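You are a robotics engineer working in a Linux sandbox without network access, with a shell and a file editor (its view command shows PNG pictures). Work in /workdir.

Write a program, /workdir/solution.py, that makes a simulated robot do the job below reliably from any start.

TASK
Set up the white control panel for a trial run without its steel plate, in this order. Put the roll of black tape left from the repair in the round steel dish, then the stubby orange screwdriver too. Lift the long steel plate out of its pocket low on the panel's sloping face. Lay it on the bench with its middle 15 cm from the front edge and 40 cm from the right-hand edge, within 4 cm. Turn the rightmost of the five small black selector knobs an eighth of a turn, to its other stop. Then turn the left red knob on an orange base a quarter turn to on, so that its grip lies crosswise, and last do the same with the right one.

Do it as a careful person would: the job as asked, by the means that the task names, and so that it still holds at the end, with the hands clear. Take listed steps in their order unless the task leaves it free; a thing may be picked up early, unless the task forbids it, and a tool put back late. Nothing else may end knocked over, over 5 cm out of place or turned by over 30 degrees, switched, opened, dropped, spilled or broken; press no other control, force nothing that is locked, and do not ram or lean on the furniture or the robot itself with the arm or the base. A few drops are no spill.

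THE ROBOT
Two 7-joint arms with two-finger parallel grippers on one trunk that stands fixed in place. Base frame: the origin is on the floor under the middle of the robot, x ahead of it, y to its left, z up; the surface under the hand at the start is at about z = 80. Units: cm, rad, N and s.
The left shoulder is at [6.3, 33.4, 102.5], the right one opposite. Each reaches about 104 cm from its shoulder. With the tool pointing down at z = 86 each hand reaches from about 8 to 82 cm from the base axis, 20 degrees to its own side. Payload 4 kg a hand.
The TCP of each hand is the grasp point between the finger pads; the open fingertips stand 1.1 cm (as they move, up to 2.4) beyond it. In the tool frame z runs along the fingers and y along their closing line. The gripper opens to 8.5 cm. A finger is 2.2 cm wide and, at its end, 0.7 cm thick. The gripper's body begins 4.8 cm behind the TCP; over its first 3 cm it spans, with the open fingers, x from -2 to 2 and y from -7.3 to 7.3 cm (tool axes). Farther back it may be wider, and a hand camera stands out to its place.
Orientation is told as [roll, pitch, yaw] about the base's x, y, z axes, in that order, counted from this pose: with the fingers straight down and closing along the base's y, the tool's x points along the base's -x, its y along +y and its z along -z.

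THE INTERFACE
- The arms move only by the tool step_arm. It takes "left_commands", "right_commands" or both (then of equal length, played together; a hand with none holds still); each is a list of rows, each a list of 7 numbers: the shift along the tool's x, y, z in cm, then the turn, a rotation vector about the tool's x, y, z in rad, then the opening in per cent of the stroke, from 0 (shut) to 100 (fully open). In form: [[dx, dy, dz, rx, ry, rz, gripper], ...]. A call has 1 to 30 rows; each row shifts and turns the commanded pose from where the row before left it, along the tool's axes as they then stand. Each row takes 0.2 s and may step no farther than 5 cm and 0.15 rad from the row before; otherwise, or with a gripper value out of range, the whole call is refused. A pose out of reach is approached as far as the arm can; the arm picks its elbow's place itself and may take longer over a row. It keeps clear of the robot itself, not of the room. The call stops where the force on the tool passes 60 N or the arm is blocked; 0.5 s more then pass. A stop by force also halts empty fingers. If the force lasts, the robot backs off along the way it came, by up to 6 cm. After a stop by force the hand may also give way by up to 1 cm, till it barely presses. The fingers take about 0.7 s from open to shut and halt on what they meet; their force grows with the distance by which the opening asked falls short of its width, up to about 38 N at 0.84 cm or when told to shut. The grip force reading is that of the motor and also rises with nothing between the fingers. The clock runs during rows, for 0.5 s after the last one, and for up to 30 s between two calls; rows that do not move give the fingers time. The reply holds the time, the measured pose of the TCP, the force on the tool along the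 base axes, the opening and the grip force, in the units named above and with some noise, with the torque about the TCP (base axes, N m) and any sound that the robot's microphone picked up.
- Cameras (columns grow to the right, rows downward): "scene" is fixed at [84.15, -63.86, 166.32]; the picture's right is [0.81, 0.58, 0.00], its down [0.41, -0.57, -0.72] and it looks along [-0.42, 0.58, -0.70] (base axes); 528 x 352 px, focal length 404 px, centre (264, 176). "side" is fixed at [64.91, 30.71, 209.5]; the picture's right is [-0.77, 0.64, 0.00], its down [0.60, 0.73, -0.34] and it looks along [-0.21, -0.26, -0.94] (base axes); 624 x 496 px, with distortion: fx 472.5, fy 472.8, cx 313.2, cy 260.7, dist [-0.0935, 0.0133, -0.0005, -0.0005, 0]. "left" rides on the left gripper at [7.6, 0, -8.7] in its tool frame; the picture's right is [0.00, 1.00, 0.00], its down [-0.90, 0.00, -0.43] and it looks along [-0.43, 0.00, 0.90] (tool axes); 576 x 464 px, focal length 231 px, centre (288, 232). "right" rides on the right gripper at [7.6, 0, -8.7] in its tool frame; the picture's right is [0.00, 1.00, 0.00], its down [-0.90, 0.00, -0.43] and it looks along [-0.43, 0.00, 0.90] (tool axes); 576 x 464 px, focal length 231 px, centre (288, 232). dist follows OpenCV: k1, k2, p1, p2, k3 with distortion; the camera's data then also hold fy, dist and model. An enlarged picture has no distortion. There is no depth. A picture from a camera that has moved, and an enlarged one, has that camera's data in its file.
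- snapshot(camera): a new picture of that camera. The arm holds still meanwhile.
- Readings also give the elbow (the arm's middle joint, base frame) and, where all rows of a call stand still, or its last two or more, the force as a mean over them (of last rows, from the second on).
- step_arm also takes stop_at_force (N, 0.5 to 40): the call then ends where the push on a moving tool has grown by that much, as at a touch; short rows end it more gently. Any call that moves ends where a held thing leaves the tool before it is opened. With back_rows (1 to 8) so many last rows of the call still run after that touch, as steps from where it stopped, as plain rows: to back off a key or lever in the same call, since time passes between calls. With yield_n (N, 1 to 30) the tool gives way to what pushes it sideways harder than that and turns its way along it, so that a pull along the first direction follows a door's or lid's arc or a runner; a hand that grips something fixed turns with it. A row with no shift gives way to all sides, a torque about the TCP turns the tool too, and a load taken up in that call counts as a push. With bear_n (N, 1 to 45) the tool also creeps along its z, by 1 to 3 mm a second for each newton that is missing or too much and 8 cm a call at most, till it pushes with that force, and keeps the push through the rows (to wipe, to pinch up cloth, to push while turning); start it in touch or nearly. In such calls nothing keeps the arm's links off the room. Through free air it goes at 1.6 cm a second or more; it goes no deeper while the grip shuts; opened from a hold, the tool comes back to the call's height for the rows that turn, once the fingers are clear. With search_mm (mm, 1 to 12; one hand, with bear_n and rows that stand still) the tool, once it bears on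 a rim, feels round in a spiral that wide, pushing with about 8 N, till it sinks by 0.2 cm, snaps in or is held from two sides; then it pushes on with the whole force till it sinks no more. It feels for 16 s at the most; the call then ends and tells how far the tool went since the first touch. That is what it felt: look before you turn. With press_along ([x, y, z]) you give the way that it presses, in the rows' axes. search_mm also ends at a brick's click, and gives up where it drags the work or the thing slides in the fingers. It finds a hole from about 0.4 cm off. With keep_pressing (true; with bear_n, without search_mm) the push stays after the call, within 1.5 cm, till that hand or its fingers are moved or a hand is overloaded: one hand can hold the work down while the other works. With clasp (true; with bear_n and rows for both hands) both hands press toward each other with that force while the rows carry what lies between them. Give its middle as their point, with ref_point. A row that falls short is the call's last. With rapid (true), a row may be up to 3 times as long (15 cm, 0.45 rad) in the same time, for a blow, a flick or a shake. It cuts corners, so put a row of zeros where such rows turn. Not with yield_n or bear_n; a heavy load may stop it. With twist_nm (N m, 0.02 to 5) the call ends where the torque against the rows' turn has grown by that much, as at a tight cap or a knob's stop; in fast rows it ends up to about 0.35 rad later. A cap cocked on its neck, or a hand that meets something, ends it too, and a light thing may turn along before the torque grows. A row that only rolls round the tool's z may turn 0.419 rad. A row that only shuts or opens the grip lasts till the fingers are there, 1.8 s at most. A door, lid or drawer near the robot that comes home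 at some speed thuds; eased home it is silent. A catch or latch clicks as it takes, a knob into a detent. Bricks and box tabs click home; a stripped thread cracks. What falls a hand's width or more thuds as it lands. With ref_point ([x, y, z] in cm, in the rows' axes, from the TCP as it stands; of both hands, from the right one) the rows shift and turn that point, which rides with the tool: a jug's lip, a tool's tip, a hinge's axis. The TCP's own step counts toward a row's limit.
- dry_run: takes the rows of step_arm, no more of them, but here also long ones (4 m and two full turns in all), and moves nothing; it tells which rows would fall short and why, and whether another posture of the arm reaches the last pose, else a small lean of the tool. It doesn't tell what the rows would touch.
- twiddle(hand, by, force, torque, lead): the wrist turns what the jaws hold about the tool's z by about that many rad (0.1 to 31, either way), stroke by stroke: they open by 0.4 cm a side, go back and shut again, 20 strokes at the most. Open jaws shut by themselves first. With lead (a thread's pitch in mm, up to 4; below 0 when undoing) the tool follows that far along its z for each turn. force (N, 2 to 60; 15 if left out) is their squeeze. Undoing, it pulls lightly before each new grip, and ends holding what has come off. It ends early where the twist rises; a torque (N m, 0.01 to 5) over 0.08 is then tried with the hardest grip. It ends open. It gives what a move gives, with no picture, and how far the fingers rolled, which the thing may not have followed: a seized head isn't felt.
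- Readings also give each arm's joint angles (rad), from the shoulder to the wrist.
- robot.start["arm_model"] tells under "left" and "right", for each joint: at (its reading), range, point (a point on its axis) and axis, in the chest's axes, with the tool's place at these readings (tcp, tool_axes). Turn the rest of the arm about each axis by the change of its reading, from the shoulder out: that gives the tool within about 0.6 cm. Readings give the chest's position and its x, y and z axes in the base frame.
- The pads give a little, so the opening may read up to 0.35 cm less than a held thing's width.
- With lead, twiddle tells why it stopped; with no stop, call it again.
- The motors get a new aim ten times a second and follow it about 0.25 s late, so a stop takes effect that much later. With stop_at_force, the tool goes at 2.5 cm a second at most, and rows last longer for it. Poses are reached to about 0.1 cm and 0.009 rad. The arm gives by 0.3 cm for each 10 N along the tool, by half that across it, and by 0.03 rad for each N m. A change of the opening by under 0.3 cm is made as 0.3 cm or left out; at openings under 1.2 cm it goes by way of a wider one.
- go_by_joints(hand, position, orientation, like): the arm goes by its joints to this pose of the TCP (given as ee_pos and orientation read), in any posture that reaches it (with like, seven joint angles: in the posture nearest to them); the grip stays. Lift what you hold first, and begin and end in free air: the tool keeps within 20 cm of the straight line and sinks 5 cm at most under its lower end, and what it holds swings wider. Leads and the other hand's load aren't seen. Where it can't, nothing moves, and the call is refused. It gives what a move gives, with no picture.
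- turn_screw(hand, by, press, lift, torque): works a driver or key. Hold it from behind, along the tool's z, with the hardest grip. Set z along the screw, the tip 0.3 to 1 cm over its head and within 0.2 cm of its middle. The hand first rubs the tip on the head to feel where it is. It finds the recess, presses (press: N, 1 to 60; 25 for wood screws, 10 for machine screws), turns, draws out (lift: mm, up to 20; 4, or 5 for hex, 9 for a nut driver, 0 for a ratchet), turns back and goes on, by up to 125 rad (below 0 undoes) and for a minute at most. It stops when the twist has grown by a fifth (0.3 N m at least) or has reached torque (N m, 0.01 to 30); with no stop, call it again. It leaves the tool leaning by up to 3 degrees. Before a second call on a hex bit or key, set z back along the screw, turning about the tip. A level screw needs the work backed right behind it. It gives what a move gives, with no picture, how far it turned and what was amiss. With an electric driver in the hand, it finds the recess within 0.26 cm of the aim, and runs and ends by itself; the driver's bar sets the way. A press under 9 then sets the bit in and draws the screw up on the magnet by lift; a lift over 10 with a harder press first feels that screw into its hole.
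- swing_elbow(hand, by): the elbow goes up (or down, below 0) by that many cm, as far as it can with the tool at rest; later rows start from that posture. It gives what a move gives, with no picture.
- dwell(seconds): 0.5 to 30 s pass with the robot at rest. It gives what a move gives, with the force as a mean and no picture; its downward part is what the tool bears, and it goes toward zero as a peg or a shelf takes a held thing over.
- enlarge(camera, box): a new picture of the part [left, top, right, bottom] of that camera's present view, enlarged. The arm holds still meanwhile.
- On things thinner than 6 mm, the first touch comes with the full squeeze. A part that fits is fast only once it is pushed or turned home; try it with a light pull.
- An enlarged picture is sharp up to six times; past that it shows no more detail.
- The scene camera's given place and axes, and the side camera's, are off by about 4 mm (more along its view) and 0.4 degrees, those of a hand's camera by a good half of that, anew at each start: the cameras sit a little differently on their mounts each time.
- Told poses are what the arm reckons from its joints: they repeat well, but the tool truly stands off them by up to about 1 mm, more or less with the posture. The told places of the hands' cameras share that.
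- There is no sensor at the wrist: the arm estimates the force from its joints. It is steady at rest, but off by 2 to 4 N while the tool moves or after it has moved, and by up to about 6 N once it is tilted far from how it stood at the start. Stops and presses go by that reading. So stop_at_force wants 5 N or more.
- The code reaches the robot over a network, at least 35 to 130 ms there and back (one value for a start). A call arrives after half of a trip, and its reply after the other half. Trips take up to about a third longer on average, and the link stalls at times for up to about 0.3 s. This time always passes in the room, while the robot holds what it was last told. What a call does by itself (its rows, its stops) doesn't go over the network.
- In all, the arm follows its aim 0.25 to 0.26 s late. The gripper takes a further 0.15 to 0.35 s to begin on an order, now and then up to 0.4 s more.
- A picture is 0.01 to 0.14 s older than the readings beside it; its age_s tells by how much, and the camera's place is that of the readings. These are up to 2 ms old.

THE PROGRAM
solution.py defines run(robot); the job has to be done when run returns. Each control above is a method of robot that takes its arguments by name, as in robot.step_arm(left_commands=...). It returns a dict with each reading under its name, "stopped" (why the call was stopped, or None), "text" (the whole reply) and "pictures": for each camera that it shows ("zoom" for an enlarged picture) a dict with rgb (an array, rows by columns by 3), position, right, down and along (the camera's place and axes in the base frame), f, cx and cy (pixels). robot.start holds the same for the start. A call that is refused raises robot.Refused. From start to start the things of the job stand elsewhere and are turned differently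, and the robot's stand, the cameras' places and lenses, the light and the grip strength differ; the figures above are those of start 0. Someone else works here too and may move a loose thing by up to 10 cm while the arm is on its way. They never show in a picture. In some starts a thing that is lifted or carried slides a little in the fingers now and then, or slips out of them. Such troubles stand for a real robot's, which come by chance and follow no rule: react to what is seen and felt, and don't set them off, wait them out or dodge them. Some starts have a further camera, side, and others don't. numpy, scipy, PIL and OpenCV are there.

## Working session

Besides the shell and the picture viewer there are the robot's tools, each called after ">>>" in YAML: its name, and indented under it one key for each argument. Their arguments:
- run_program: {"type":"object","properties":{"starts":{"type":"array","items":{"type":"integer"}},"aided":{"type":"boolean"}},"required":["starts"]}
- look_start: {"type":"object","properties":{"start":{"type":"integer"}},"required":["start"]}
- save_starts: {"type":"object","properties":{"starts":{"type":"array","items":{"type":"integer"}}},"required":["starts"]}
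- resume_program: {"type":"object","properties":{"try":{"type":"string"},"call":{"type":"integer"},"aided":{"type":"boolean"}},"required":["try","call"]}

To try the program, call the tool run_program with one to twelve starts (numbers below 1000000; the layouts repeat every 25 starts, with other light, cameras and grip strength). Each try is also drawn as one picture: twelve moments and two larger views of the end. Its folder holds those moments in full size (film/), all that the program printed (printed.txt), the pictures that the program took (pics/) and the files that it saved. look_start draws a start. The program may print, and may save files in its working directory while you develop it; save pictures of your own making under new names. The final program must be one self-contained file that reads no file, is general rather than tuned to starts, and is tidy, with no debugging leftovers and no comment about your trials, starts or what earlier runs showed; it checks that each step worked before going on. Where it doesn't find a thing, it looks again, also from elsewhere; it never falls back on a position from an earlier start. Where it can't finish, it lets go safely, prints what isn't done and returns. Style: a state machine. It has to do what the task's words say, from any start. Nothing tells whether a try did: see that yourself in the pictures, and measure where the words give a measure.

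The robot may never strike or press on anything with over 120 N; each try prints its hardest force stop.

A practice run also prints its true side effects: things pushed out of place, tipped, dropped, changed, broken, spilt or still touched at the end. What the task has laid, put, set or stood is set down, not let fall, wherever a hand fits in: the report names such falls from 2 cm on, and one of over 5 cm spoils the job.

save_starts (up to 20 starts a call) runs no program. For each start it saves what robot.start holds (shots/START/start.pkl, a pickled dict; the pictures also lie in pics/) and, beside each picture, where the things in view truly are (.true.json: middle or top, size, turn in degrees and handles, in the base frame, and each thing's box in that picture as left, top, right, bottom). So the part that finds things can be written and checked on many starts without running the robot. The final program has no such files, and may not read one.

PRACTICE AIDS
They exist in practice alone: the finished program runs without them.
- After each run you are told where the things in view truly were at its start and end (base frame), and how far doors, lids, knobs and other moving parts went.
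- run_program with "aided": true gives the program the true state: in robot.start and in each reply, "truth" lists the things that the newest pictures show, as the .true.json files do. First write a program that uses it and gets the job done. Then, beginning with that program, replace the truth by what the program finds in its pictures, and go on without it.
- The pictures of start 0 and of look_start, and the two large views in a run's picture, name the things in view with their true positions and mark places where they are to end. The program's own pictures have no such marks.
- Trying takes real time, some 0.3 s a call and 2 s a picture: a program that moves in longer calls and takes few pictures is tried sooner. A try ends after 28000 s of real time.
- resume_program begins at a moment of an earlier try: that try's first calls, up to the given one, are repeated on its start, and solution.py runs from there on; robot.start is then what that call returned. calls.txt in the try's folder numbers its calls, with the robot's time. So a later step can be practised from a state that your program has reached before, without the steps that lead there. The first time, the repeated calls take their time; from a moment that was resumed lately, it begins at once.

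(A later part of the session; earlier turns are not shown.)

```bash
cd /workdir && cat dev/p_vision.py
```

```text
# ---------------------------------------------------------------- geometry

def turn(axis, angle):
    return Rotation.from_rotvec(np.asarray(axis, float) * angle).as_matrix()


def unit(vector):
    return vector / max(np.linalg.norm(vector), 1e-9)


def heading(angle):
    return np.array([np.cos(angle), np.sin(angle), 0.0])


def bearing(vector):
    return np.arctan2(vector[1], vector[0])


def wrap(angle, period=2 * np.pi):
    return (angle + period / 2) % period - period / 2


def at_height(point, height):
    """The point moved to this height above the bench."""
    return np.array([point[0], point[1], BENCH_Z + height])


def apart(a, b):
    """Horizontal distance."""
    return float(np.hypot(a[0] - b[0], a[1] - b[1]))


def spread(points, centre):
    """Horizontal distances of many points from a centre."""
    return np.linalg.norm((points - centre)[..., :2], axis=-1)


def yaw_of(axes):
    """The yaw of a tool that points down."""
    return bearing(np.cross(axes[:, 1], Z))


def patch(centre, axis_a, axis_b, span_a, span_b, pitch=0.3):
    """Points that fill a rectangle, given by its spans along two axes."""
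    a, b = (np.linspace(low, high, int(np.ceil((high - low) / pitch)) + 1) for low, high in (span_a, span_b))
    return (centre + a[:, None, None] * axis_a + b[None, :, None] * axis_b).reshape(-1, 3)


# ------------------------------------------------------------------ vision

def blur(image, sigma):
    return cv2.GaussianBlur(image, (0, 0), sigma)


def correlate(image, kernel):
    return cv2.filter2D(image, -1, kernel.astype(np.float32), borderType=cv2.BORDER_CONSTANT)


def sample(image, pixels):
    """The image's values at these (column, row) places."""
    flat = np.asarray(pixels, np.float32).reshape(-1, 2)
    count, width = len(flat), 1024
    grid = np.pad(flat, ((0, -count % width), (0, 0))).reshape(-1, width, 2)
    values = cv2.remap(image, grid, None, cv2.INTER_LINEAR, borderMode=cv2.BORDER_REPLICATE)
    return values.reshape(-1, *image.shape[2:])[:count].reshape(np.shape(pixels)[:-1] + image.shape[2:])


def ramp(values, low, high):
    return np.clip((values - low) / (high - low), 0, 1).astype(np.float32)


class View:
    """A hand camera's picture, white-balanced, with the part that the gripper leaves free."""

    def __init__(self, picture, gap, empty=True, mount=(0,) * 6):
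        self.told = (np.array(picture["position"], float), Rotation.from_matrix(
            np.column_stack([picture["right"], picture["down"], picture["along"]])).as_matrix())
        self.remount(mount)
        self.focal = picture["f"]
        self.centre = np.array([picture["cx"], picture["cy"]]) - 0.5
        rgb = np.asarray(picture["rgb"], np.float32)
        rows, columns = np.indices(rgb.shape[:2])
        across, down = (columns - self.centre[0]) / self.focal, (rows - self.centre[1]) / self.focal
        between = (np.abs(across) < 0.037 * gap - 0.03) & (down < 0.6) & empty
        beside = (np.abs(across) > 0.2 + 0.035 * gap) & (down < 0.2)
        self.free = ((down < 0.06) | between | beside).astype(np.float32)
        self.free[[0, -1]] = self.free[:, [0, -1]] = 0
        pixels = rgb[self.free > 0][::7]
        level = pixels.sum(axis=1)
        low, high = np.percentile(level, [65, 90])
        self.rgb = rgb / np.maximum(np.median(pixels[(level >= low) & (level <= high)], axis=0), 1)
        self.gray = self.rgb.mean(axis=2)

    def remount(self, mount):
        """Correct the camera's told place by a shift and a turn in its own axes."""
        position, axes = self.told
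        self.position, self.axes = position + axes @ mount[:3], axes @ turn(mount[3:], 1)

    def project(self, points):
        local = (np.asarray(points) - self.position) @ self.axes
        return self.centre + self.focal * local[..., :2] / np.maximum(local[..., 2:], 1e-2)

    def ray(self, pixel):
        return unit(self.axes @ np.append((np.asarray(pixel) - self.centre) / self.focal, 1.0))

    def hit(self, pixel, origin, normal):
        ray = self.ray(pixel)
        return self.position + ray * ((origin - self.position) @ normal) / (ray @ normal)

    def sees(self, points):
        return sample(self.free, self.project(points)) > 0.99

    def orange(self):
        """From 0 to 1, how orange each pixel is."""
        red, green, blue = np.moveaxis(blur(self.rgb, 0.6) + 0.03, 2, 0)
        return (ramp((red - blue) / red, 0.3, 0.5) * ramp(green / red, 0.25, 0.36)
                * ramp((red - green) / red, 0.14, 0.26) * ramp(red, 0.18, 0.32))

    def red(self):
        """From 0 to 1, how red each pixel is."""
        red, green, blue = np.moveaxis(blur(self.rgb, 0.6) + 0.02, 2, 0)
        return ramp(1 - green / red, 0.56, 0.7) * ramp(1 - blue / red, 0.35, 0.5)


class Map:
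    """A view laid out true to scale on a plane: columns along its first axis, rows along its second."""

    def __init__(self, view, centre, reach, pitch, axes=(X, Y)):
        self.centre, self.pitch, self.axes = np.asarray(centre, float), pitch, np.array(axes)
        self.middle = int(reach / pitch)
        steps = np.arange(-self.middle, self.middle + 1) * pitch
        self.offsets = np.stack(np.meshgrid(steps, steps), axis=-1)
        self.points = self.centre + self.offsets @ self.axes
        self.pixels = view.project(self.points)
        self.free = (sample(view.free, self.pixels) > 0.99).astype(np.float32)
        self.gray = self.draw(view.gray)

    def draw(self, image):
        return sample(image, self.pixels)

    def cells(self, points):
        return (np.asarray(points) - self.centre) @ self.axes.T / self.pitch + self.middle

    def stencil(self, reach):
        """Offsets along both axes of the cells of a kernel."""
        half = int(np.ceil(reach / self.pitch))
        return np.meshgrid(*[np.arange(-half, half + 1) * self.pitch] * 2)

    def mean(self, image, kernel):
        """The mean under the kernel, of what is in sight, at every cell."""
        return correlate(image * self.free, kernel) / np.maximum(correlate(self.free, kernel), 1e-3)

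    def seen(self, kernel):
        return correlate(self.free, kernel) / kernel.sum()

    def shifted(self, image, a, b):
        """At every cell, the image's value at this offset from it."""
        shift = np.float32([[1, 0, -a / self.pitch], [0, 1, -b / self.pitch]])
        return cv2.warpAffine(image, shift, image.shape[::-1], borderMode=cv2.BORDER_REPLICATE)

    def box_mean(self, image, span_a, span_b):
        """At every cell, the mean over the rectangle at these offsets, and how much of it is in sight."""
        (a0, a1), (b0, b1) = (np.round(np.array(span) / self.pitch + 0.499).astype(int) for span in (span_a, span_b))
        size = (max(a1 - a0, 1), max(b1 - b0, 1))
        shift = np.float32([[1, 0, -a0], [0, 1, -b0]])
        total, seen = (cv2.warpAffine(cv2.blur(layer, size, anchor=(0, 0), borderType=cv2.BORDER_CONSTANT),
                                      shift, image.shape[::-1]) for layer in (image * self.free, self.free))
        return total / np.maximum(seen, 1e-3), seen

    def edges(self, faint=0.035):
        """Edge directions as doubled angles, of a length near 1 wherever the slope is more than faint."""
        smooth = blur(np.log(self.gray + 0.15), 0.9)
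        dx, dy = (cv2.Sobel(smooth, cv2.CV_32F, *order, scale=1 / 8) for order in ((1, 0), (0, 1)))
        weight = cv2.erode(self.free, np.ones((5, 5))) / (dx * dx + dy * dy + faint ** 2)
        return (dx * dx - dy * dy) * weight, 2 * dx * dy * weight

    def peak(self, score):
        """The best place of a score, to a fraction of a cell, and the score there."""
        row, column = np.unravel_index(np.argmax(score), score.shape)
        rows, columns = slice(max(row - 2, 0), row + 3), slice(max(column - 2, 0), column + 3)
        best = float(score[row, column])
        weight = np.maximum(score[rows, columns] - best + 0.12 * abs(best) + 1e-6, 0)
        return np.tensordot(weight, self.points[rows, columns], 2) / weight.sum(), best


class Bench:
    """The bench's front right corner and the directions of its edges."""

    def __init__(self, corner, yaw):
        self.corner, self.yaw = corner, yaw
        self.back, self.left = heading(yaw), heading(yaw + np.pi / 2)

    def point(self, from_front, from_right):
        return self.corner + from_front * self.back + from_right * self.left

    def under(self, point):
        """Where a thing that falls from this point comes to lie, roughly: in front of the panel at the farthest."""
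        return self.point(min((point - self.corner) @ self.back, 30), (point - self.corner) @ self.left)

    def holds(self, points, margin=0.0):
        """Whether points lie over the work area, at least this far in from the edges."""
        back, left = (points - self.corner) @ self.back, (points - self.corner) @ self.left
        return (back > margin) & (back < 46) & (left > margin) & (left < 88)


def find_bench(view):
    """The corner where a bright top steps down to darker things, all along its front and its right side."""
    def corner_at(yaw, centre, reach, pitch):
        plan = Map(view, centre, reach, pitch, (heading(yaw), heading(yaw + np.pi / 2)))
        score = plan.free
        for order, length in ((1, 48), (-1, 30)):
            inside, seen_in = plan.box_mean(plan.gray, *((0, 2), (-1, 1))[::order])
            outside, seen_out = plan.box_mean(plan.gray, *((-2, 0), (-1, 1))[::order])
            drop = np.maximum(1 - outside / (inside + 0.01), 0)
            step = drop / (drop + 0.2) * ramp(inside, 0.45, 0.65) * (seen_in * seen_out > 0.9)
            edge, seen = plan.box_mean(step, *((-pitch / 2, pitch / 2), (0, length))[::order])
            score = score * edge * (seen > 0.35)
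        bright = ramp(plan.gray, 0.6, 0.85)
        top = plan.box_mean(bright, (0, 24), (0, 40))[0]
        before = plan.box_mean(bright, (-14, 0), (0, 48))[0]
        beside = plan.box_mean(bright, (0, 30), (-20, 0))[0]
        return (*plan.peak(score * ramp(top - before, 0.15, 0.5) * ramp(top - beside, 0.1, 0.5)), yaw)

    start = at_height(view.position + 10 * X - 5 * Y, 0)
    corner, _, yaw = max((corner_at(a, start, 70, 1.0) for a in np.radians(np.arange(-24, 25, 3))),
                         key=lambda found: found[1])
    corner, score, yaw = max((corner_at(yaw + a, corner, 52, 0.4) for a in np.radians(np.arange(-2, 2.1, 0.5))),
                             key=lambda found: found[1])
    return Bench(corner, yaw) if score > 0.15 else None


class Sighting:
    """Where a thing lies, as the point under it on what it rests on; yaw is the direction of its length."""

    def __init__(self, place, score=0.0, yaw=0.0, on_edge=False):
        self.place, self.score, self.yaw, self.on_edge = place, score, yaw, on_edge


def best_of(sightings):
    return max(filter(None, sightings), key=lambda seen: seen.score, default=None)


def find_tape(view, bench, near, reach):
    """A thin pale ring, the core, inside an evenly black one."""
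    plan = Map(view, near + TAPE_HEIGHT * Z, reach + 4, 0.12 + reach / 600)
    a, b = plan.stencil(3.2)
    radius = np.hypot(a, b)
    core = (radius > TAPE_CORE[0]) & (radius < TAPE_CORE[1])
    black = (radius > TAPE_CORE[1] + 0.3) & (radius < TAPE_RADIUS - 0.25)
    contrasts = []
    for sector in range(6):
        part = np.abs(wrap(np.arctan2(b, a) - sector * np.pi / 3)) < np.pi / 6
        pale, dark = plan.mean(plan.gray, core & part), plan.mean(plan.gray, black & part)
        contrasts.append((pale - dark) / (pale + dark + 0.05) * ramp(-dark, -0.6, -0.45))
    score = (np.min(contrasts, axis=0) + np.mean(contrasts, axis=0)) / 2
    place, best = plan.peak(score * (plan.seen(black) > 0.85) * bench.holds(plan.points, -1))
    return Sighting(place - TAPE_HEIGHT * Z, best) if best > 0.14 else None


def find_dish(view, bench, near, reach):
    """A circle of the rim's size at the rim's height, with the darker wall inside it."""
    plan = Map(view, near + DISH_HEIGHT * Z, reach + 9, 0.14 + reach / 600)
    a, b = plan.stencil(8)
    radius, doubled = np.hypot(a, b), 2 * np.arctan2(b, a)
    rim = np.exp(-((radius - DISH_RADIUS + 0.05) / 0.15) ** 2)
    cosine, sine = plan.edges()
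    fit = (correlate(cosine, rim * np.cos(doubled)) + correlate(sine, rim * np.sin(doubled))) / rim.sum()
    seen = plan.seen(rim)
    wall = plan.mean(plan.gray, (radius > DISH_FLOOR_RADIUS) & (radius < DISH_RADIUS - 0.2))
    place, best = plan.peak(fit / np.maximum(seen, 0.6) * (seen > 0.35) * ramp(-wall, -0.85, -0.65)
                            * bench.holds(plan.points, 1))
    return Sighting(place - DISH_HEIGHT * Z, best) if best > 0.45 else None


def find_driver(view, bench, near, reach):
    """A handle with an orange collar and butt and black rubber between them; the shaft tells its two ends apart."""
    orange = view.orange() * view.free
    black = ramp(-view.rgb.max(axis=2), -0.55, -0.35) * (1 - view.red()) * view.free
    plain = ramp(view.gray, 0.35, 0.6) * (1 - orange)
    shade = np.log(blur(view.gray, 0.7) + 0.15)
    stations = np.arange(-3.0, 2.1, 0.2)
    radii = np.interp(stations, *DRIVER_PROFILE.T)
    collar, butt = stations < DRIVER_RUBBER[0], stations > DRIVER_RUBBER[1]
    rubber = ~collar & ~butt
    face, flanks = np.radians([-55, -25, 0, 25, 55]), np.radians([-90, 90])

    def read(image, poses, along, spokes, rolls):
        """The image's values on rings about the screwdriver's axis, for each pose (x, y, yaw)."""
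        grip = np.column_stack([poses[:, :2], np.full(len(poses), near[2] + DRIVER_AXIS_HEIGHT)])
        axis = np.column_stack([np.cos(poses[:, 2]), np.sin(poses[:, 2]), np.zeros(len(poses))])
        side = np.cross(axis, view.position - grip)
        side /= np.linalg.norm(side, axis=1, keepdims=True)
        outward = np.cos(rolls)[:, None] * np.cross(side, axis)[:, None] + np.sin(rolls)[:, None] * side[:, None]
        centres = grip[:, None] + along[:, None] * axis[:, None]
        return sample(image, view.project(centres[:, :, None] + spokes[:, None, None] * outward[:, None]))

    def handle_fit(poses):
        def mean(image, part):
            return read(image, poses, stations[part], radii[part], face).mean(axis=(1, 2))

        round_it = read(plain, poses, stations, radii + 0.4, flanks).mean(axis=(1, 2))
        return np.sqrt(mean(black, rubber) * (mean(orange, collar) + mean(orange, butt)) / 2) * (0.7 + 0.3 * round_it)

    def shaft_fit(poses):
        steel = np.linspace(DRIVER_TIP + 0.6, -3.9, 8)
        line = read(shade, poses, steel, np.full(8, 0.1), flanks).mean(axis=2, keepdims=True)
        return ramp((read(shade, poses, steel, np.full(8, 0.75), flanks) - line).min(axis=2), 0.05, 0.5).mean(axis=1)

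    def fit(poses):
        return handle_fit(poses) * (0.6 + 0.4 * shaft_fit(poses))

    plan = Map(view, near + 2.5 * Z, reach + 3, 0.25)
    spots = blur(plan.draw(orange), 2.5) * bench.holds(plan.points, -1)
    steps = np.arange(-3.2, 3.3, 0.8)
    coarse = np.array(list(itertools.product(steps, steps, np.radians(np.arange(0, 360, 15)))))
    fine = np.array(list(itertools.product(steps / 5, steps / 5, np.radians(np.arange(-15, 16, 3)))))
    found = []
    for _ in range(3):
        spot, strength = plan.peak(spots)
        if strength < 0.15:
            break
        spots = spots * (spread(plan.points, spot) > 3)
        poses = coarse + [spot[0], spot[1], 0]
        scores = handle_fit(poses)
        one_way = np.cos(poses[:, 2] - poses[np.argmax(scores), 2]) > 0
        for half in (one_way, ~one_way):
            nearby = poses[np.argmax(scores * half)] + fine
            pose = nearby[np.argmax(fit(nearby))]
            result = minimize(lambda p: -fit(p[None])[0], pose, method="Nelder-Mead", options=dict(
                initial_simplex=np.vstack([pose, pose + np.diag([0.2, 0.2, 0.05])]), xatol=0.01, fatol=1e-3))
            found.append(Sighting(np.append(result.x[:2], near[2]), -result.fun, wrap(result.x[2])))
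    DBG('drv', [round(x.score, 2) for x in found])
    best = best_of(found)
    return best if best and best.score > 0.35 else None


def outline_fit(plan, width, end_weight=1.0):
    """At every cell, how plainly the plate's outline shows all round it, lying along the map's first axis."""
    def evidence(edges, length, breadth):
        size = [max(round(extent / plan.pitch), 1) | 1 for extent in (length, breadth)]
        return np.log(np.maximum(cv2.blur(edges, size), 0.03))

    along, line = plan.edges(0.02)[0], 0.26
    sides, ends = evidence(-along, PLATE_LENGTH / 4, line), evidence(along, line, 0.7 * width)
    total = sum(plan.shifted(sides, share * PLATE_LENGTH / 8, sign * width / 2)
                for share in (-3, -1, 1, 3) for sign in (-1, 1))
    total += end_weight * sum(plan.shifted(ends, sign * PLATE_LENGTH / 2, 0) for sign in (-1, 1))
    return np.exp(total / (8 + 2 * end_weight))


def find_plate(view, bench, near, reach):
    """The outline of the plate's upper face: flat or on its long edge, on the bare bench or lifted by a lead."""
    def best_at(width, lift, yaw, centre, reach, pitch):
        top = (lift + PLATE_WIDTH + PLATE_THICKNESS - width) * Z
        plan = Map(view, centre + top, reach + 10, pitch, (heading(yaw), heading(yaw + np.pi / 2)))
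        fit = outline_fit(plan, width, PLATE_WIDTH / width)  # a narrow outline differs from a lead by its ends alone
        place, score = plan.peak(fit * bench.holds(plan.points, 1))
        return Sighting(place - top, score, yaw, on_edge=width == PLATE_THICKNESS)

    def search(width):
        rough = best_of(best_at(width, 0.3, a, near, reach, 0.3) for a in np.radians(np.arange(0, 180, 3)))
        return best_of(best_at(width, lift, rough.yaw + a, rough.place, 2, 0.14)
                       for lift in (0.0, 0.3, 0.6) for a in np.radians(np.arange(-2, 2.1, 1)))

    best = search(PLATE_WIDTH)
    if best.score < 0.7:
        best = best_of([best, search(PLATE_THICKNESS)])
    DBG('plate', round(best.score, 2), best.place.round(1), best.on_edge)
    return best if best.score > 0.48 else None


class Panel:
    """The panel's sloping face; its axes are up the slope, to the left and out of the face."""

    def __init__(self, origin, yaw):
        self.origin, self.yaw = origin, yaw
        self.axes = turn(Z, yaw) @ turn(Y, -PANEL_SLOPE)
        self.up, self.left, self.out = self.axes.T
        self.back = heading(yaw)
        self.corner = at_height(origin + PANEL_CORNER[0] * self.back + PANEL_CORNER[1] * self.left, 0)

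    def point(self, spot, height):
        return self.origin + self.axes @ (*spot, height)

    def crowds(self, place):
        """Whether a place on the bench is too close in front of the panel for a hand to come down on it."""
        return (place - self.corner) @ self.back > -6.8 and (place - self.corner) @ self.left > -3.5

    def tool(self, roll):
        """The tool square to the face, rolled clockwise from where it closes crosswise with its camera below."""
        return self.axes @ TOOL_DOWN @ turn(Z, roll)

    def map(self, view, centre, reach, pitch, angle=0.0):
        """A map parallel to the face, whose first axis is turned clockwise by this angle from up the slope."""
        return Map(view, centre, reach, pitch, (self.axes @ turn(Z, -angle)).T[:2])


def find_panel(view, yaw):
    """A first fix of the panel from its two red knobs in orange collars, side by side."""
    red = cv2.morphologyEx((view.red() * view.free > 0.5).astype(np.uint8), cv2.MORPH_CLOSE, np.ones((3, 3)))
    orange, knobs = view.orange(), []
    for contour in cv2.findContours(red, cv2.RETR_EXTERNAL, cv2.CHAIN_APPROX_NONE)[0]:
        hull = cv2.convexHull(contour)
        moments = cv2.moments(hull)
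        if moments["m00"] < 150:
            continue
        inner = cv2.fillConvexPoly(np.zeros_like(red), hull, 1)
        collar = cv2.dilate(inner, np.ones((7, 7))) > inner
        if orange[collar].mean() > 0.25:
            knobs.append((np.array([moments["m10"], moments["m01"]]) / moments["m00"], hull[:, 0]))
    level, spacing = Panel(np.zeros(3), yaw), LEFT_ISOLATOR[1] - RIGHT_ISOLATOR[1]
    fixes = []
    for pair in itertools.permutations(knobs, 2):
        rays = np.column_stack([view.ray(pair[0][0]), -view.ray(pair[1][0])])
        depths = np.linalg.lstsq(rays, spacing * level.left, rcond=None)[0]
        if depths.min() < 10:
            continue
        middle = view.position + rays @ (depths * [0.5, -0.5])
        misfit = np.linalg.norm(rays @ depths - spacing * level.left)
        for pixel, hull in pair:
            spokes = [view.hit(p, middle, level.out) - view.hit(pixel, middle, level.out) for p in hull]
            misfit += abs(np.median(np.linalg.norm(spokes, axis=1)) - CUP_RADIUS)
        fixes.append((misfit, middle - CUP_HEIGHT * level.out))
    misfit, origin = min(fixes, key=lambda fix: fix[0], default=(np.inf, None))
    return Panel(origin, yaw) if misfit < 1.5 else None


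def find_isolator(view, panel, spot):
    """A red knob's middle, from the rim of its cup, and the direction of its grip (up to a half turn)."""
    plan = panel.map(view, panel.point(spot, CUP_HEIGHT), 5.5, 0.06)
    red = plan.draw(view.red())
    radius = np.hypot(*plan.stencil(CUP_RADIUS + 0.6))
    score = plan.mean(red, radius < CUP_RADIUS) - plan.mean(red, (radius > CUP_RADIUS) & (radius < CUP_RADIUS + 0.5))
    middle, best = plan.peak(score * (np.linalg.norm(plan.offsets, axis=-1) < 2))
    if best < 0.4:
        return None
    angles = np.linspace(0, 2 * np.pi, 72, endpoint=False)
    spokes, radii = np.column_stack([np.cos(angles), np.sin(angles)]), np.linspace(-0.5, 0.5, 41) + CUP_RADIUS
    cells = plan.cells(middle + radii[None, :, None] * (spokes @ plan.axes)[:, None])
    fall = -np.diff(sample(blur(red, 1.2), cells), axis=1)
    weight = np.maximum(fall, 0) ** 2 + 1e-9
    reach = weight @ (radii[1:] + radii[:-1]) / 2 / weight.sum(axis=1)
    good = (sample(plan.free, cells).min(axis=1) > 0.99) & (np.maximum(fall, 0).sum(axis=1) > 0.4)
    if good.sum() < 45:
        return None
    circle = least_squares(lambda c: (spokes @ c[:2] + c[2] - reach)[good], [0, 0, CUP_RADIUS],
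                           loss="cauchy", f_scale=0.04).x
    middle = middle + circle[:2] @ plan.axes
    grip = panel.map(view, middle + (BAR_HEIGHT - CUP_HEIGHT) * panel.out, 2.0, 0.05)
    shade = blur(grip.draw(view.rgb[..., 0] + view.rgb[..., 1]), 1.5)
    dy, dx = np.gradient(shade)
    normal = np.sum((dx + 1j * dy) ** 2 * (np.linalg.norm(grip.offsets, axis=-1) < 1.4) * grip.free)
    return Sighting(middle, best, wrap(np.pi / 4 - np.angle(normal) / 2, np.pi) + np.pi / 4)


def find_selector(view, panel, spot):
    """A selector's middle and direction, from the white pointer on its black grip."""
    def best_at(angle):
        plan = panel.map(view, panel.point(spot, SELECTOR_HEIGHT), 2.6, 0.04, angle)
        shade = np.log(plan.gray + 0.1)

        def mean(span_a, span_b):
            return plan.box_mean(shade, span_a, span_b)[0]

        pointer, seen = plan.box_mean(shade, POINTER, (-0.08, 0.08))
        flanks = np.maximum(mean(POINTER, (0.2, 0.36)), mean(POINTER, (-0.36, -0.2)))
        tail = mean((-0.6, POINTER[0] - 0.05), (-0.12, 0.12))
        score = np.sqrt(np.maximum(pointer - flanks, 0) * np.maximum(pointer - tail, 0))
        return Sighting(*plan.peak(score * (seen > 0.99) * (np.linalg.norm(plan.offsets, axis=-1) < 0.9)), angle)

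    rough = best_of(map(best_at, np.radians(np.arange(-18, 64, 9))))
    fine = best_of(map(best_at, rough.yaw + np.radians(np.arange(-6, 6.1, 1.5))))
    return fine if fine.score > 0.45 else None


def find_pocketed_plate(view, panel):
    """The outline of the plate's edge, where it stands out of its pocket."""
    plan = panel.map(view, panel.point(POCKET, PLATE_PROUD), 11.5, 0.08, np.pi / 2)
    near = (np.abs(plan.offsets) < (1.0, 1.0)).all(axis=-1)
    place, best = plan.peak(outline_fit(plan, PLATE_THICKNESS) * near)
    return Sighting(place, best) if best > 0.3 else None


def panel_marks(view, panel):
    """The knobs that this view shows, each as its place on the panel and its pixel."""
    wanted = ([(find_isolator, spot, CUP_HEIGHT) for spot in (LEFT_ISOLATOR, RIGHT_ISOLATOR)]
              + [(find_selector, spot, SELECTOR_HEIGHT) for spot in SELECTORS[:3]])
    found = [(spot, height, finder(view, panel, spot)) for finder, spot, height in wanted]
    return [(view, spot, height, view.project(seen.place)) for spot, height, seen in found if seen]


def fit_panel(panel, yaw, marks):
    """Fit the panel's place and the camera's seat on the hand to the marks of all views.

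    Returns the panel, the camera's correction and the typical miss in cm.
    """
    def misses(guess):
        face, errors = Panel(guess[:3], guess[3]), []
        for view, spot, height, pixel in marks:
            view.remount(guess[4:])
            point = face.point(spot, height)
            errors.append(face.axes.T[:2] @ (view.hit(pixel, point, face.out) - point))
        return np.ravel(errors)

    spreads = np.array([0.02] + [0.2] * 3 + [0.004] * 3)
    start = np.array([*panel.origin, yaw, 0, 0, 0, 0, 0, 0])
    best = least_squares(lambda guess: np.append(misses(guess) / 0.05, (guess - start)[3:] / spreads),
                         start, loss="soft_l1", f_scale=2.0, x_scale=np.append([0.2] * 3, spreads)).x
    return Panel(best[:3], best[3]), best[4:], float(np.percentile(np.abs(misses(best)), 75))
```

```bash
cd /workdir && cat dev/p_arm.py
```

```text
# -------------------------------------------------------------------- arms

class Setback(Exception):
    """A step did not go as it should."""


class OutOfReach(Setback):
    """The arm cannot get somewhere from its present posture."""


def finger_reach(gap):
    """How far the fingertips stand beyond the TCP at this opening."""
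    return np.sqrt(5.7 ** 2 - ((gap - 1.25) / 2) ** 2) - 3.3


def hand_points(gap):
    """The corners of the fingers and of their links, in the tool frame."""
    outline = [(1.1, 0.0, 0.0), (1.1, 0.7, 0.0), (0.8, 1.35, 0.4), (0.0, 1.35, 0.4), (1.1, 1.4, 2.4),
               (1.9, 1.6, 3.8), (1.4, 3.3, 4.2)]
    return np.array([(sx * half, sy * (gap / 2 + out), finger_reach(gap) - back)
                     for half, out, back in outline for sx in (-1, 1) for sy in (-1, 1)])


def swing_and_twist(start, end):
    """Split a change of orientation into a swing of the tool's z and a twist about it."""
    change = start.T @ end
    swing = unit(np.cross(Z, change[:, 2])) * np.arccos(np.clip(change[2, 2], -1, 1))
    return swing, Rotation.from_matrix(turn(swing, -1) @ change).as_rotvec()[2]


class Arm:
    """One arm. It keeps track of the commanded pose, from which every row goes on."""

    def __init__(self, robot, side, readings):
        self.robot, self.side, self.readings = robot, side, readings
        model = robot.start["arm_model"][side]
        chest, chest_axes = np.array(readings["chest position"]), np.array(readings["chest axes"]).T
        joints = np.array([model["point"][1], model["point"][3], model["point"][5], model["tcp"]])
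        self.shoulder = chest + chest_axes @ joints[0]
        self.upper, self.fore, self.hand = np.linalg.norm(np.diff(joints, axis=0), axis=1)
        self.elbow_limit, self.wrist_limit = model["range"][3][1] - 0.09, model["range"][5][1] - 0.12
        self.outward = 1 if side == "left" else -1
        self.aim = self.pose
        self.opening = min(self.gap, STROKE)
        self.mount = np.zeros(6)

    @property
    def pose(self):
        return (np.array(self.readings[self.side + "_ee_pos"], float),
                Rotation.from_euler("xyz", self.readings[self.side + "_orientation"]).as_matrix() @ TOOL_DOWN)

    @property
    def gap(self):
        return self.readings[self.side + "_finger_gap"]

    def view(self, zoom=False):
        if zoom:
            rows, columns = self.robot.start["pictures"][self.side]["rgb"].shape[:2]
            box = [round(v) for v in (0.25 * columns, 0.15 * rows, 0.75 * columns, 0.65 * rows)]
            picture = self.robot.enlarge(camera=self.side, box=box)["pictures"]["zoom"]
        else:
            picture = self.robot.snapshot(camera=self.side)["pictures"][self.side]
        return View(picture, self.gap, self.opening > 0, self.mount)

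    # -- planning

    def lean(self, position):
        """The least tilt of the tool, away from the shoulder or towards it, that brings a place in reach."""
        radius, height = apart(position, self.shoulder), position[2] - self.shoulder[2]
        for tilt in sorted(np.radians(np.arange(-40, 41)), key=abs):
            wrist = np.array([radius + self.hand * np.sin(tilt), height + self.hand * np.cos(tilt)])
            bend = np.arccos(np.clip((wrist @ wrist - self.upper ** 2 - self.fore ** 2)
                                     / (2 * self.upper * self.fore), -1, 1))
            forearm = bearing(wrist) - np.arctan2(self.upper * np.sin(bend), self.fore + self.upper * np.cos(bend))
            if 0.4 < bend < self.elbow_limit and abs(forearm + np.pi / 2 + tilt) < self.wrist_limit:
                return tilt
        return np.radians(40)

    def lean_round(self, position, radius):
        """The tilt that brings everything within this radius of a place in reach."""
        outward = heading(bearing(position - self.shoulder))
        return max((self.lean(position + side * radius * outward) for side in (-1, 1)), key=abs)

    def upright(self, position, yaw, tilt=None):
        """A pose with the fingers down, leaning no more than it must."""
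        hinge = np.cross(Z, heading(bearing(position - self.shoulder)))
        return position, turn(hinge, self.lean(position) if tilt is None else tilt) @ turn(Z, yaw) @ TOOL_DOWN

    def effort(self, pose):
        """How awkward a pose is to take up from the present one."""
        swing, twist = swing_and_twist(self.aim[1], pose[1])
        camera_inward = -pose[1][:, 0] @ heading(bearing(pose[0] - self.shoulder))
        tilt = np.arccos(np.clip(-pose[1][2, 2], -1, 1))
        return 0.2 * abs(twist) + 4 * tilt + 4 * max(camera_inward - 0.75, 0)

    def path(self, start, end, pace, spin, arc=None, long_way=False):
        """Poses from start to end: along a line, or in an arc round the shoulder that bulges by `arc` cm."""
        swing, twist = swing_and_twist(start[1], end[1])
        if long_way:
            twist -= np.copysign(2 * np.pi, twist)
        angles = [bearing(p - self.shoulder) for p in (start[0], end[0])]
        radii = [apart(p, self.shoulder) for p in (start[0], end[0])]
        length = np.linalg.norm(end[0] - start[0])
        if arc is not None:
            length = 1.25 * length + 2 * abs(arc)
        count = max(1, int(np.ceil(max(length / pace, np.hypot(np.linalg.norm(swing), twist) / spin))))
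        poses = []
        for share in np.arange(1, count + 1) / count:
            position = start[0] + share * (end[0] - start[0])
            if arc is not None:
                radius = np.interp(share, (0, 1), radii) + arc * np.sin(np.pi * share)
                position[:2] = (self.shoulder + radius * heading(np.interp(share, (0, 1), angles)))[:2]
            poses.append((position, start[1] @ turn(swing, share) @ turn(Z, share * twist)))
        return poses

    def rows(self, poses):
        return [[*map(float, axes.T @ (target - position)),
                 *map(float, Rotation.from_matrix(axes.T @ target_axes).as_rotvec()),
                 float(100 * self.opening / STROKE)]
                for (position, axes), (target, target_axes) in zip([self.aim] + poses, poses)]

    def can_follow(self, poses, arc, long_way):
        """Whether the arm can go to the first pose and then straight through the others."""
        steps = self.path(self.aim, poses[0], 12, 0.6, arc, long_way)
        for start, end in zip(poses, poses[1:]):
            steps += self.path(start, end, 25, 0.9)
        try:
            reply = self.robot.dry_run(**{self.side + "_commands": self.rows(steps[:30])})
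        except self.robot.Refused:
            return False
        return "fall short" not in reply["text"]

    # -- moving

    def play(self, poses, **options):
        """Go through the poses. Returns why the robot stopped on the way, or None."""
        while poses:
            batch, poses = poses[:30], poses[30:]
            reply = self.robot.step_arm(**{self.side + "_commands": self.rows(batch)}, **options)
            self.readings.update(reply)
            self.aim = self.pose if reply["stopped"] else batch[-1]
            if reply["stopped"] and "left the tool" in reply["stopped"]:
                raise Setback(f"the {self.side} hand has lost what it held")
            if reply["stopped"]:
                return reply["stopped"]
        return None

    def move(self, pose, pace=3.5, spin=0.14, arc=None, long_way=False):
        """Go to a pose through free air, and make up for what is then missing."""
        for _ in range(3):
            stopped = self.play(self.path(self.aim, pose, pace, spin, arc, long_way))
            if stopped:
                raise Setback(f"the {self.side} arm was {stopped}")
            position, axes = self.pose
            miss = np.linalg.norm(position - pose[0])
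            skew = Rotation.from_matrix(axes.T @ pose[1]).magnitude()
            if miss < 0.3 and skew < 0.02:
                return
            self.aim, arc, long_way = self.pose, None, False
        if miss > 1.0 or skew > 0.08:
            raise Setback(f"the {self.side} arm fell short of its pose")

    def shift(self, offset, pace=1.5):
        self.move((self.aim[0] + offset, self.aim[1]), pace)

    def feel(self, pose, force=7, pace=0.25):
        """Creep to a pose. Returns whether something was touched on the way."""
        return bool(self.play(self.path(self.aim, pose, pace, 0.03), stop_at_force=force))

    def set_fingers(self, opening):
        self.opening = opening
        self.play([self.aim])

    def travel(self, routes, pace=3.5, spin=0.14, arc=0.0):
        """Go to the first pose of the first route that the arm can follow to its end. Returns its index."""
        for index, poses in enumerate(itertools.islice(routes, 10)):
            for long_way in (False, True):
                if self.can_follow(poses, arc, long_way):
                    self.move(poses[0], pace, spin, arc, long_way)
                    return index
        raise OutOfReach(f"the {self.side} arm finds no way there")

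    def rise(self, height, pace=2.0):
        """Go straight up, to this height over the bench at least."""
        position, axes = self.aim
        if position[2] < BENCH_Z + height - 0.1:
            top = at_height(position, height)
            self.move(self.upright(top, yaw_of(axes)), pace)

    def rest_pose(self, angle):
        """A pose well above the bench, this far round from straight ahead to the arm's own side."""
        position = at_height(self.shoulder + 36 * heading(self.outward * angle), 30)
        return position, self.outward * (angle + np.pi / 2)

    def park(self):
        position, yaw = self.rest_pose(1.05)
        if np.linalg.norm(self.aim[0] - position) > 1:
            self.rise(20)
            self.travel([self.upright(position, yaw + change)] for change in (0, np.pi / 2, -np.pi / 2, np.pi))

    def unwind(self):
        """Take up a plain, elbow-up posture in free air, with every joint far from its ends."""
        self.rise(25)
        position, yaw = self.rest_pose(0)
        reply = self.robot.go_by_joints(hand=self.side, position=position.tolist(), orientation=[0, 0, yaw],
                                        like=[0, 0, 0, 1.7, 0, 1.4, np.pi / 2])
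        self.readings.update(reply)
        self.aim = self.pose
```

```bash
cd /workdir && sed -n 1,380p dev/p_job.py
```

```text
# --------------------------------------------------------------------- job

# How a thing is taken: the fingers' gap on it, their opening before, and their tips' height over what it rests on.
Grasp = namedtuple("Grasp", "width opening tip_height")
TAPE_ACROSS, DRIVER_HANDLE = Grasp(2 * TAPE_RADIUS, STROKE, 0.55), Grasp(3.3, 6.0, 0.6)
PLATE_EDGES, PLATE_FACES = Grasp(PLATE_WIDTH, 5.8, 0.2), Grasp(PLATE_THICKNESS, 3.4, 2.5)
# How a thing sits in the fingers: their gap, and points on its outline in the tool frame.
Grip = namedtuple("Grip", "width body")
# A kind of knob: the height of its bar's top, how deep, how wide and from what opening it is gripped, and its turn.
Knob = namedtuple("Knob", "finder top depth width opening sweep")
SELECTOR = Knob(find_selector, SELECTOR_HEIGHT, 1.1, 0.85, 2.2, np.pi / 4)
ISOLATOR = Knob(find_isolator, BAR_HEIGHT, 1.2, 1.5, 2.4, np.pi / 2)


class Loose:
    """A loose thing: how it is found and taken, where it was seen last and whether the hand has set it down."""

    def __init__(self, name, finder, grasp=None, body=None):
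        self.name, self.finder, self.grasp, self.body = name, finder, grasp, body
        self.seen, self.set_down = None, False


def grip_height(grasp):
    """The height of the TCP over what a thing rests on, when the fingers hold it."""
    return grasp.tip_height + finger_reach(grasp.width)


def tape_body():
    """Points on the tape's lower rim, from the point under its middle."""
    return np.array([TAPE_RADIUS * heading(a) for a in np.radians(np.arange(0, 360, 20))])


def driver_body():
    """Points on the screwdriver's outline, from the point under its grip, its butt along x."""
    outline = np.vstack([DRIVER_PROFILE, [(along, 0.15) for along in np.linspace(DRIVER_TIP, -3.6, 7)]])
    flanks = [(along, side * radius, DRIVER_AXIS_HEIGHT) for along, radius in outline for side in (-1, 1)]
    return np.array(flanks + [(0.8, 0.0, 0.0)])


def wall_radius(points):
    """The dish's inner radius at the height of these points."""
    return np.interp(points[..., 2] - BENCH_Z, (DISH_FLOOR_HEIGHT, DISH_HEIGHT), (DISH_FLOOR_RADIUS, DISH_RADIUS - 0.3))


def room_inside(points, dish):
    """How far points are from the dish's wall, on its inside or above it."""
    return np.maximum(wall_radius(points) - spread(points, dish), 2.5 * (points[..., 2] - BENCH_Z - DISH_HEIGHT - 0.3))


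def room_outside(points, centre, radius, height):
    """How far points are from an upright cylinder."""
    return np.maximum(spread(points, centre) - radius, points[..., 2] - centre[2] - height)


class Job:
    """The state machine. Each state does one step, checks it and returns the next state."""

    CARRY, HOVER, LOOK, OVERVIEW = 6.2, 11.0, 19.0, 32.0
    TRIES = 8

    def __init__(self, robot):
        self.robot = robot
        readings = dict(robot.start)
        self.left, self.right = Arm(robot, "left", readings), Arm(robot, "right", readings)
        self.arm = self.right
        self.tape = Loose("tape", find_tape, TAPE_ACROSS, tape_body())
        self.driver = Loose("screwdriver", find_driver, DRIVER_HANDLE, driver_body())
        self.plate = Loose("plate", find_plate, PLATE_EDGES)
        self.dish = Loose("dish", find_dish)
        self.bench = self.panel = self.view = self.held = self.grip = None
        # The parts of the job in their order, each with the state that it begins in and, after a setback, goes on from.
        self.parts = {
            "survey the bench": "survey",
            "put the tape in the dish": "find tape",
            "put the screwdriver in the dish": "find screwdriver",
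            "measure the panel": "find panel",
            "lay the plate on the bench": "find plate",
            "turn the rightmost selector": "turn selector",
            "turn the left red knob on": "turn left knob",
            "turn the right red knob on": "turn right knob",
            "check that it all holds": "review",
        }
        self.done, self.visits = set(), Counter()
        self.states = {
            "survey": self.survey,
            "find tape": lambda: self.find(self.tape),
            "pick tape": lambda: self.pick(self.tape),
            "put tape": lambda: self.stow(self.tape),
            "find screwdriver": lambda: self.find(self.driver),
            "pick screwdriver": lambda: self.pick(self.driver),
            "put screwdriver": lambda: self.stow(self.driver),
            "find panel": self.locate_panel,
            "find plate": self.locate_plate,
            "lift plate": self.lift_plate,
            "slide plate": self.slide_plate,
            "pick plate": lambda: self.pick(self.plate),
            "put plate": self.lay_plate,
            "turn selector": lambda: self.turn_knob(SELECTOR, SELECTORS[0]),
            "turn left knob": lambda: self.turn_knob(ISOLATOR, LEFT_ISOLATOR),
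            "turn right knob": lambda: self.turn_knob(ISOLATOR, RIGHT_ISOLATOR),
            "review": self.review,
        }

    @property
    def remaining(self):
        return [part for part in self.parts if part not in self.done]

    def resume(self):
        """The state to go on in: put down what is held, or else take up the first part that is not done."""
        if self.held:
            return f"put {self.held.name}"
        return self.parts[self.remaining[0]] if self.remaining else "done"

    def finish_part(self):
        self.done.add(self.remaining[0])
        return self.resume()

    def run(self):
        state = self.resume()
        while state != "done":
            self.visits[state] += 1
            if self.visits[state] > self.TRIES:
                self.give_up()
                return
            print(f"{self.arm.readings['time']:6.1f} s  {state}")
            try:
                state = self.states[state]()
            except (Setback, self.robot.Refused) as trouble:
                print(f"          setback: {trouble}")
                self.recover(isinstance(trouble, OutOfReach))
                state = self.resume()
        print("The job is done.")

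    def recover(self, unwind=False):
        """Back out into free air, with empty fingers opened a little first."""
        arm = self.arm
        try:
            if self.held:
                arm.set_fingers(0)
                if not self.holding():
                    self.held.seen, self.held = Sighting(self.bench.under(arm.pose[0])), None
            if not self.held:
                arm.set_fingers(min(arm.gap + 1.0, STROKE))
            arm.aim = arm.pose
            arm.feel((arm.aim[0] - 5 * arm.aim[1][:, 2], arm.aim[1]), force=20, pace=0.5)
            if unwind:
                arm.unwind()
        except (Setback, self.robot.Refused) as trouble:
            print(f"          while backing out: {trouble}")

    def give_up(self):
        """Set down whatever is held, draw back and tell what is left."""
        arm = self.arm
        try:
            if self.holding():
                place = self.bench.point(*PLATE_GOAL)
                arm.move((at_height(place, max(arm.aim[0][2] - BENCH_Z, self.HOVER)), arm.aim[1]), 2.0)
                arm.feel((at_height(place, 1), arm.aim[1]), pace=0.4)
                self.let_go()
            self.recover()
        except (Setback, self.robot.Refused) as trouble:
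            print(f"          while letting go: {trouble}")
        print("Not done: " + "; ".join(self.remaining) + ".")

    # -- looking

    def use(self, arm):
        """Work with this arm, the other one out of the way."""
        (self.left if arm is self.right else self.right).park()
        self.arm = arm

    def best_arm(self, *places):
        """The arm that gets down to these places with the least tilt."""
        def strain(arm):
            return sum(abs(arm.lean_round(at_height(place, 3), 4)) for place in places)
        return min(self.right, self.left, key=lambda arm: strain(arm) + 0.08 * (arm is not self.arm))

    def look_down(self, point, height, slant=0.0, afresh=False):
        """Take a picture of a point of the bench from above, or this far to one side; afresh, with the hand turned."""
        arm = self.arm
        arm.rise(self.HOVER)
        if not self.held:
            arm.opening = STROKE
        poses = []
        for yaw in np.radians(np.arange(0, 360, 30)):
            aside = slant * heading(yaw + np.pi / 2)
            place = min(point + aside, point - aside, key=lambda place: abs(apart(place, arm.shoulder) - 42))
            if not afresh or np.cos(yaw - yaw_of(arm.aim[1])) < 0.3:
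                poses.append(arm.upright(at_height(place + 4.5 * heading(yaw), height), yaw))
        arm.travel([pose] for pose in sorted(poses, key=arm.effort))
        return arm.view()

    def spot(self, thing, view, reach=14):
        """Look for a thing in a picture: round where it was seen last, and in the dish if that is near."""
        near, seen = at_height(thing.seen.place, 0), None
        if thing in (self.tape, self.driver) and self.dish.seen and apart(near, self.dish.seen.place) < 25:
            if self.spot(self.dish, view):
                floor = at_height(self.dish.seen.place, DISH_FLOOR_HEIGHT)
                seen = thing.finder(view, self.bench, floor, 4)
                seen = seen if seen and apart(seen.place, floor) < DISH_FLOOR_RADIUS else None
        seen = seen or thing.finder(view, self.bench, near, reach)
        LOG(thing.name, seen)
        thing.seen = seen or thing.seen
        return seen is not None

    def search(self, thing):
        """Find a thing from close above: first where it was seen last, then all over the bench."""
        slant = 9.0 if thing is self.plate else 0.0  # from straight above, the plate mirrors the lamp
        if thing.seen:
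            for afresh in (False, True):
                view = self.look_down(thing.seen.place, self.LOOK, slant, afresh)
                if self.spot(thing, view):
                    return view
        stations = [self.bench.point(back, left) for back, left in ((12, 18), (12, 46), (28, 18), (28, 46), (18, 72))]
        if thing.seen:
            stations.sort(key=lambda station: apart(station, thing.seen.place))
        for station in stations:
            if not self.held:
                self.use(self.best_arm(station))
            seen = thing.finder(self.look_down(station, self.OVERVIEW), self.bench, station, 30)
            if seen:
                thing.seen = seen
                view = self.look_down(seen.place, self.LOOK, slant)
                if self.spot(thing, view, 5):
                    return view
        raise Setback(f"the {thing.name} is not to be seen")

    def survey(self):
        """Find the bench's corner, on which two views have to agree, and the things on the bench."""
        views, fixes = [], []
        for arm, place in ((self.right, None), (self.left, None), (self.right, (30, -24)),
                           (self.right, (38, -36)), (self.right, (32, -10)), (self.right, (26, -40))):
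            if place:
                self.use(arm)
            views.append(self.look_down(np.array([*place, BENCH_Z]), self.OVERVIEW) if place else arm.view())
            fix = find_bench(views[-1])
            self.bench = next((other for other in fixes if fix and apart(fix.corner, other.corner) < 1.5), None)
            if self.bench:
                break
            fixes += [fix] if fix else []
        else:
            raise Setback("the bench's corner is not to be seen")
        for thing in (self.dish, self.tape, self.driver):
            thing.seen = best_of(thing.finder(view, self.bench, self.bench.point(20, 42), 44) for view in views[:2])
            if thing.seen is None:
                self.search(thing)
        return self.finish_part()

    # -- gripping

    def holding(self):
        return self.held is not None and self.arm.gap > 0.6 * self.grip.width

    def check_hold(self):
        if not self.holding():
            raise Setback(f"the {self.held.name} has slipped out of the fingers")

    def close_on(self, thing, width):
        """Shut the fingers, check what they hold and note how it sits in them."""
        arm = self.arm
        arm.set_fingers(0)
        if abs(arm.gap - width) > 0.3 + 0.06 * width:
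            raise Setback(f"the fingers are {arm.gap:.1f} cm apart, not on the {thing.name}")
        position, axes = arm.pose
        body = None
        if thing.body is not None:
            yaw = yaw_of(axes) + (np.pi if np.cos(thing.seen.yaw - yaw_of(axes)) < 0 else 0)
            offset = axes.T @ (thing.seen.place - position) * (1, 0, 1)
            body = offset + thing.body @ turn(Z, yaw).T @ axes
        self.held, self.grip, thing.set_down = thing, Grip(width, body), False

    def let_go(self):
        thing, self.held = self.held, None
        self.arm.set_fingers(min(self.arm.gap + 0.8, STROKE))
        thing.set_down = True

    def grip_yaws(self, thing, grasp):
        """The ways to turn the hand for a grip, the best first: clear of the lead, the dish and the rest."""
        view, opening, place = self.view, self.arm.opening, thing.seen.place + grip_height(grasp) * Z
        dark = ramp(-view.rgb.max(axis=2), -0.36, -0.26) * view.free

        def cost(yaw):
            pose = self.arm.upright(place, yaw)
            feet = np.vstack([patch(at_height(place, 0.6), heading(yaw), side * heading(yaw + np.pi / 2), (-1.8, 1.8),
                                    (opening / 2 - 0.2, opening / 2 + 2.2)) for side in (-1, 1)])
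            clutter = np.mean(sample(dark, view.project(feet)) * self.bench.holds(feet, 0.7))
            hand = place + hand_points(opening) @ pose[1].T
            room = room_outside(hand, self.dish.seen.place, DISH_RADIUS, DISH_HEIGHT).min()
            camera_back = (place + 10 * pose[1][:, 0] - self.bench.corner) @ self.bench.back
            return self.arm.effort(pose) + 40 * clutter + 3 * max(1.0 - room, 0) + 0.3 * max(camera_back - 38, 0)

        if thing is self.tape:
            return sorted(np.radians(np.arange(0, 360, 15)), key=cost)
        return sorted([thing.seen.yaw, thing.seen.yaw + np.pi], key=cost)

    def pick(self, thing):
        """Go down on a thing, looking again on the way in case it has moved, and lift it."""
        arm, grasp = self.arm, PLATE_FACES if thing.seen.on_edge else thing.grasp
        arm.opening = grasp.width + 1.2 if self.in_dish(thing) else grasp.opening

        def route(yaw):
            place = thing.seen.place
            return [arm.upright(place + 2.5 * heading(yaw) + self.HOVER * Z, yaw),
                    arm.upright(place + (grip_height(grasp) + 4.2) * Z, yaw),
                    arm.upright(place + grip_height(grasp) * Z, yaw)]

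        yaws, expected = self.grip_yaws(thing, grasp), thing.seen
        yaw = yaws[arm.travel(map(route, yaws))]
        if not self.spot(thing, arm.view()) and thing is not self.plate:  # the plate may mirror the lamp from here
            raise Setback(f"the {thing.name} is no longer to be seen")
        if apart(thing.seen.place, expected.place) > 1.5 or thing.seen.on_edge != expected.on_edge:
            raise Setback(f"the {thing.name} is no longer where it was")
        if thing is not self.tape:
            yaw += wrap(thing.seen.yaw - yaw, np.pi)
        _, above, grip = route(yaw)
        arm.move(above, 2.0)
        if arm.feel(grip, pace=0.4) and arm.pose[0][2] > grip[0][2] + 0.6:
            raise Setback(f"the fingers met something over the {thing.name}")
        self.close_on(thing, grasp.width)
        DBG("grip", round(arm.pose[0][2] - grip[0][2], 2), arm.gap)
        arm.move(arm.upright(at_height(grip[0], grip_height(grasp) + self.CARRY), yaw), 1.0)
        self.check_hold()
        return self.resume()

    # -- the tape and the screwdriver

    def in_dish(self, thing):
        return apart(thing.seen.place, self.dish.seen.place) < DISH_FLOOR_RADIUS

    def on_rim(self, thing):
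        tip = thing.seen.place + DRIVER_TIP * heading(thing.seen.yaw)
        return thing is self.driver and apart(tip, self.dish.seen.place) > DISH_RADIUS + 0.4

    def find(self, thing):
        """Look where the thing is; it has to be picked up unless it lies well inside the dish."""
        if not self.in_dish(thing):
            self.use(self.best_arm(thing.seen.place, self.dish.seen.place))
        self.view = self.search(thing)
        if self.in_dish(thing) and not (self.on_rim(thing) and self.visits[f"pick {thing.name}"] < 4):
            return self.finish_part()
        return f"pick {thing.name}"

    def stow_poses(self, thing):
        """Poses that set the held thing on the dish's floor, the best first.

        The tape goes against the wall, which leaves room for the screwdriver and the fingers beside it.
        """
        arm, dish = self.arm, self.dish.seen.place
        points = np.vstack([self.grip.body, hand_points(self.grip.width + 0.7)])
        places = patch(at_height(dish, 0), X, Y, (-4.6, 4.6), (-4.6, 4.6), 0.2)
        places = places[spread(places, dish) < 4.7]
        tilt = arm.lean_round(at_height(dish, 3.7), 4.5)
        ranked = []
        for yaw in np.radians(np.arange(0, 360, 10)):
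            axes = arm.upright(dish, yaw, tilt)[1]
            offsets = points @ axes.T
            positions = places + (DISH_FLOOR_HEIGHT - offsets[:len(self.grip.body), 2].min()) * Z
            world = positions[:, None] + offsets
            wall = room_inside(world, dish).min(axis=1)
            if thing is self.tape:
                aside = spread(world[:, :len(self.grip.body)].mean(axis=1), dish)
                hand = room_inside(world[:, len(self.grip.body):], dish).min(axis=1)
                merit = np.minimum(4 * (wall - 0.1), 0) + aside + 0.5 * np.minimum(hand, 0.8)
            else:
                tape = room_outside(world, self.tape.seen.place, TAPE_RADIUS, TAPE_HEIGHT + 1).min(axis=1)
                merit = 3 * np.minimum(wall + 0.3, tape)
            best = np.argmax(merit)
            pose = (positions[best], axes)
            ranked.append((0.3 * arm.effort(pose) - merit[best], pose))
        return [pose for _, pose in sorted(ranked, key=lambda entry: entry[0])]

    def detour(self, target):
        """The bulge of a carry that keeps the held thing over the bench and does not lead it over the screwdriver."""
        arm = self.arm

        def risk(bulge):
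            track = np.array([pose[0] for pose in arm.path(arm.aim, (target, arm.aim[1]), 1.0, 1.0, bulge)])
            close = np.maximum(6.5 - spread(track, self.driver.seen.place), 0) * (self.held is not self.driver)
```

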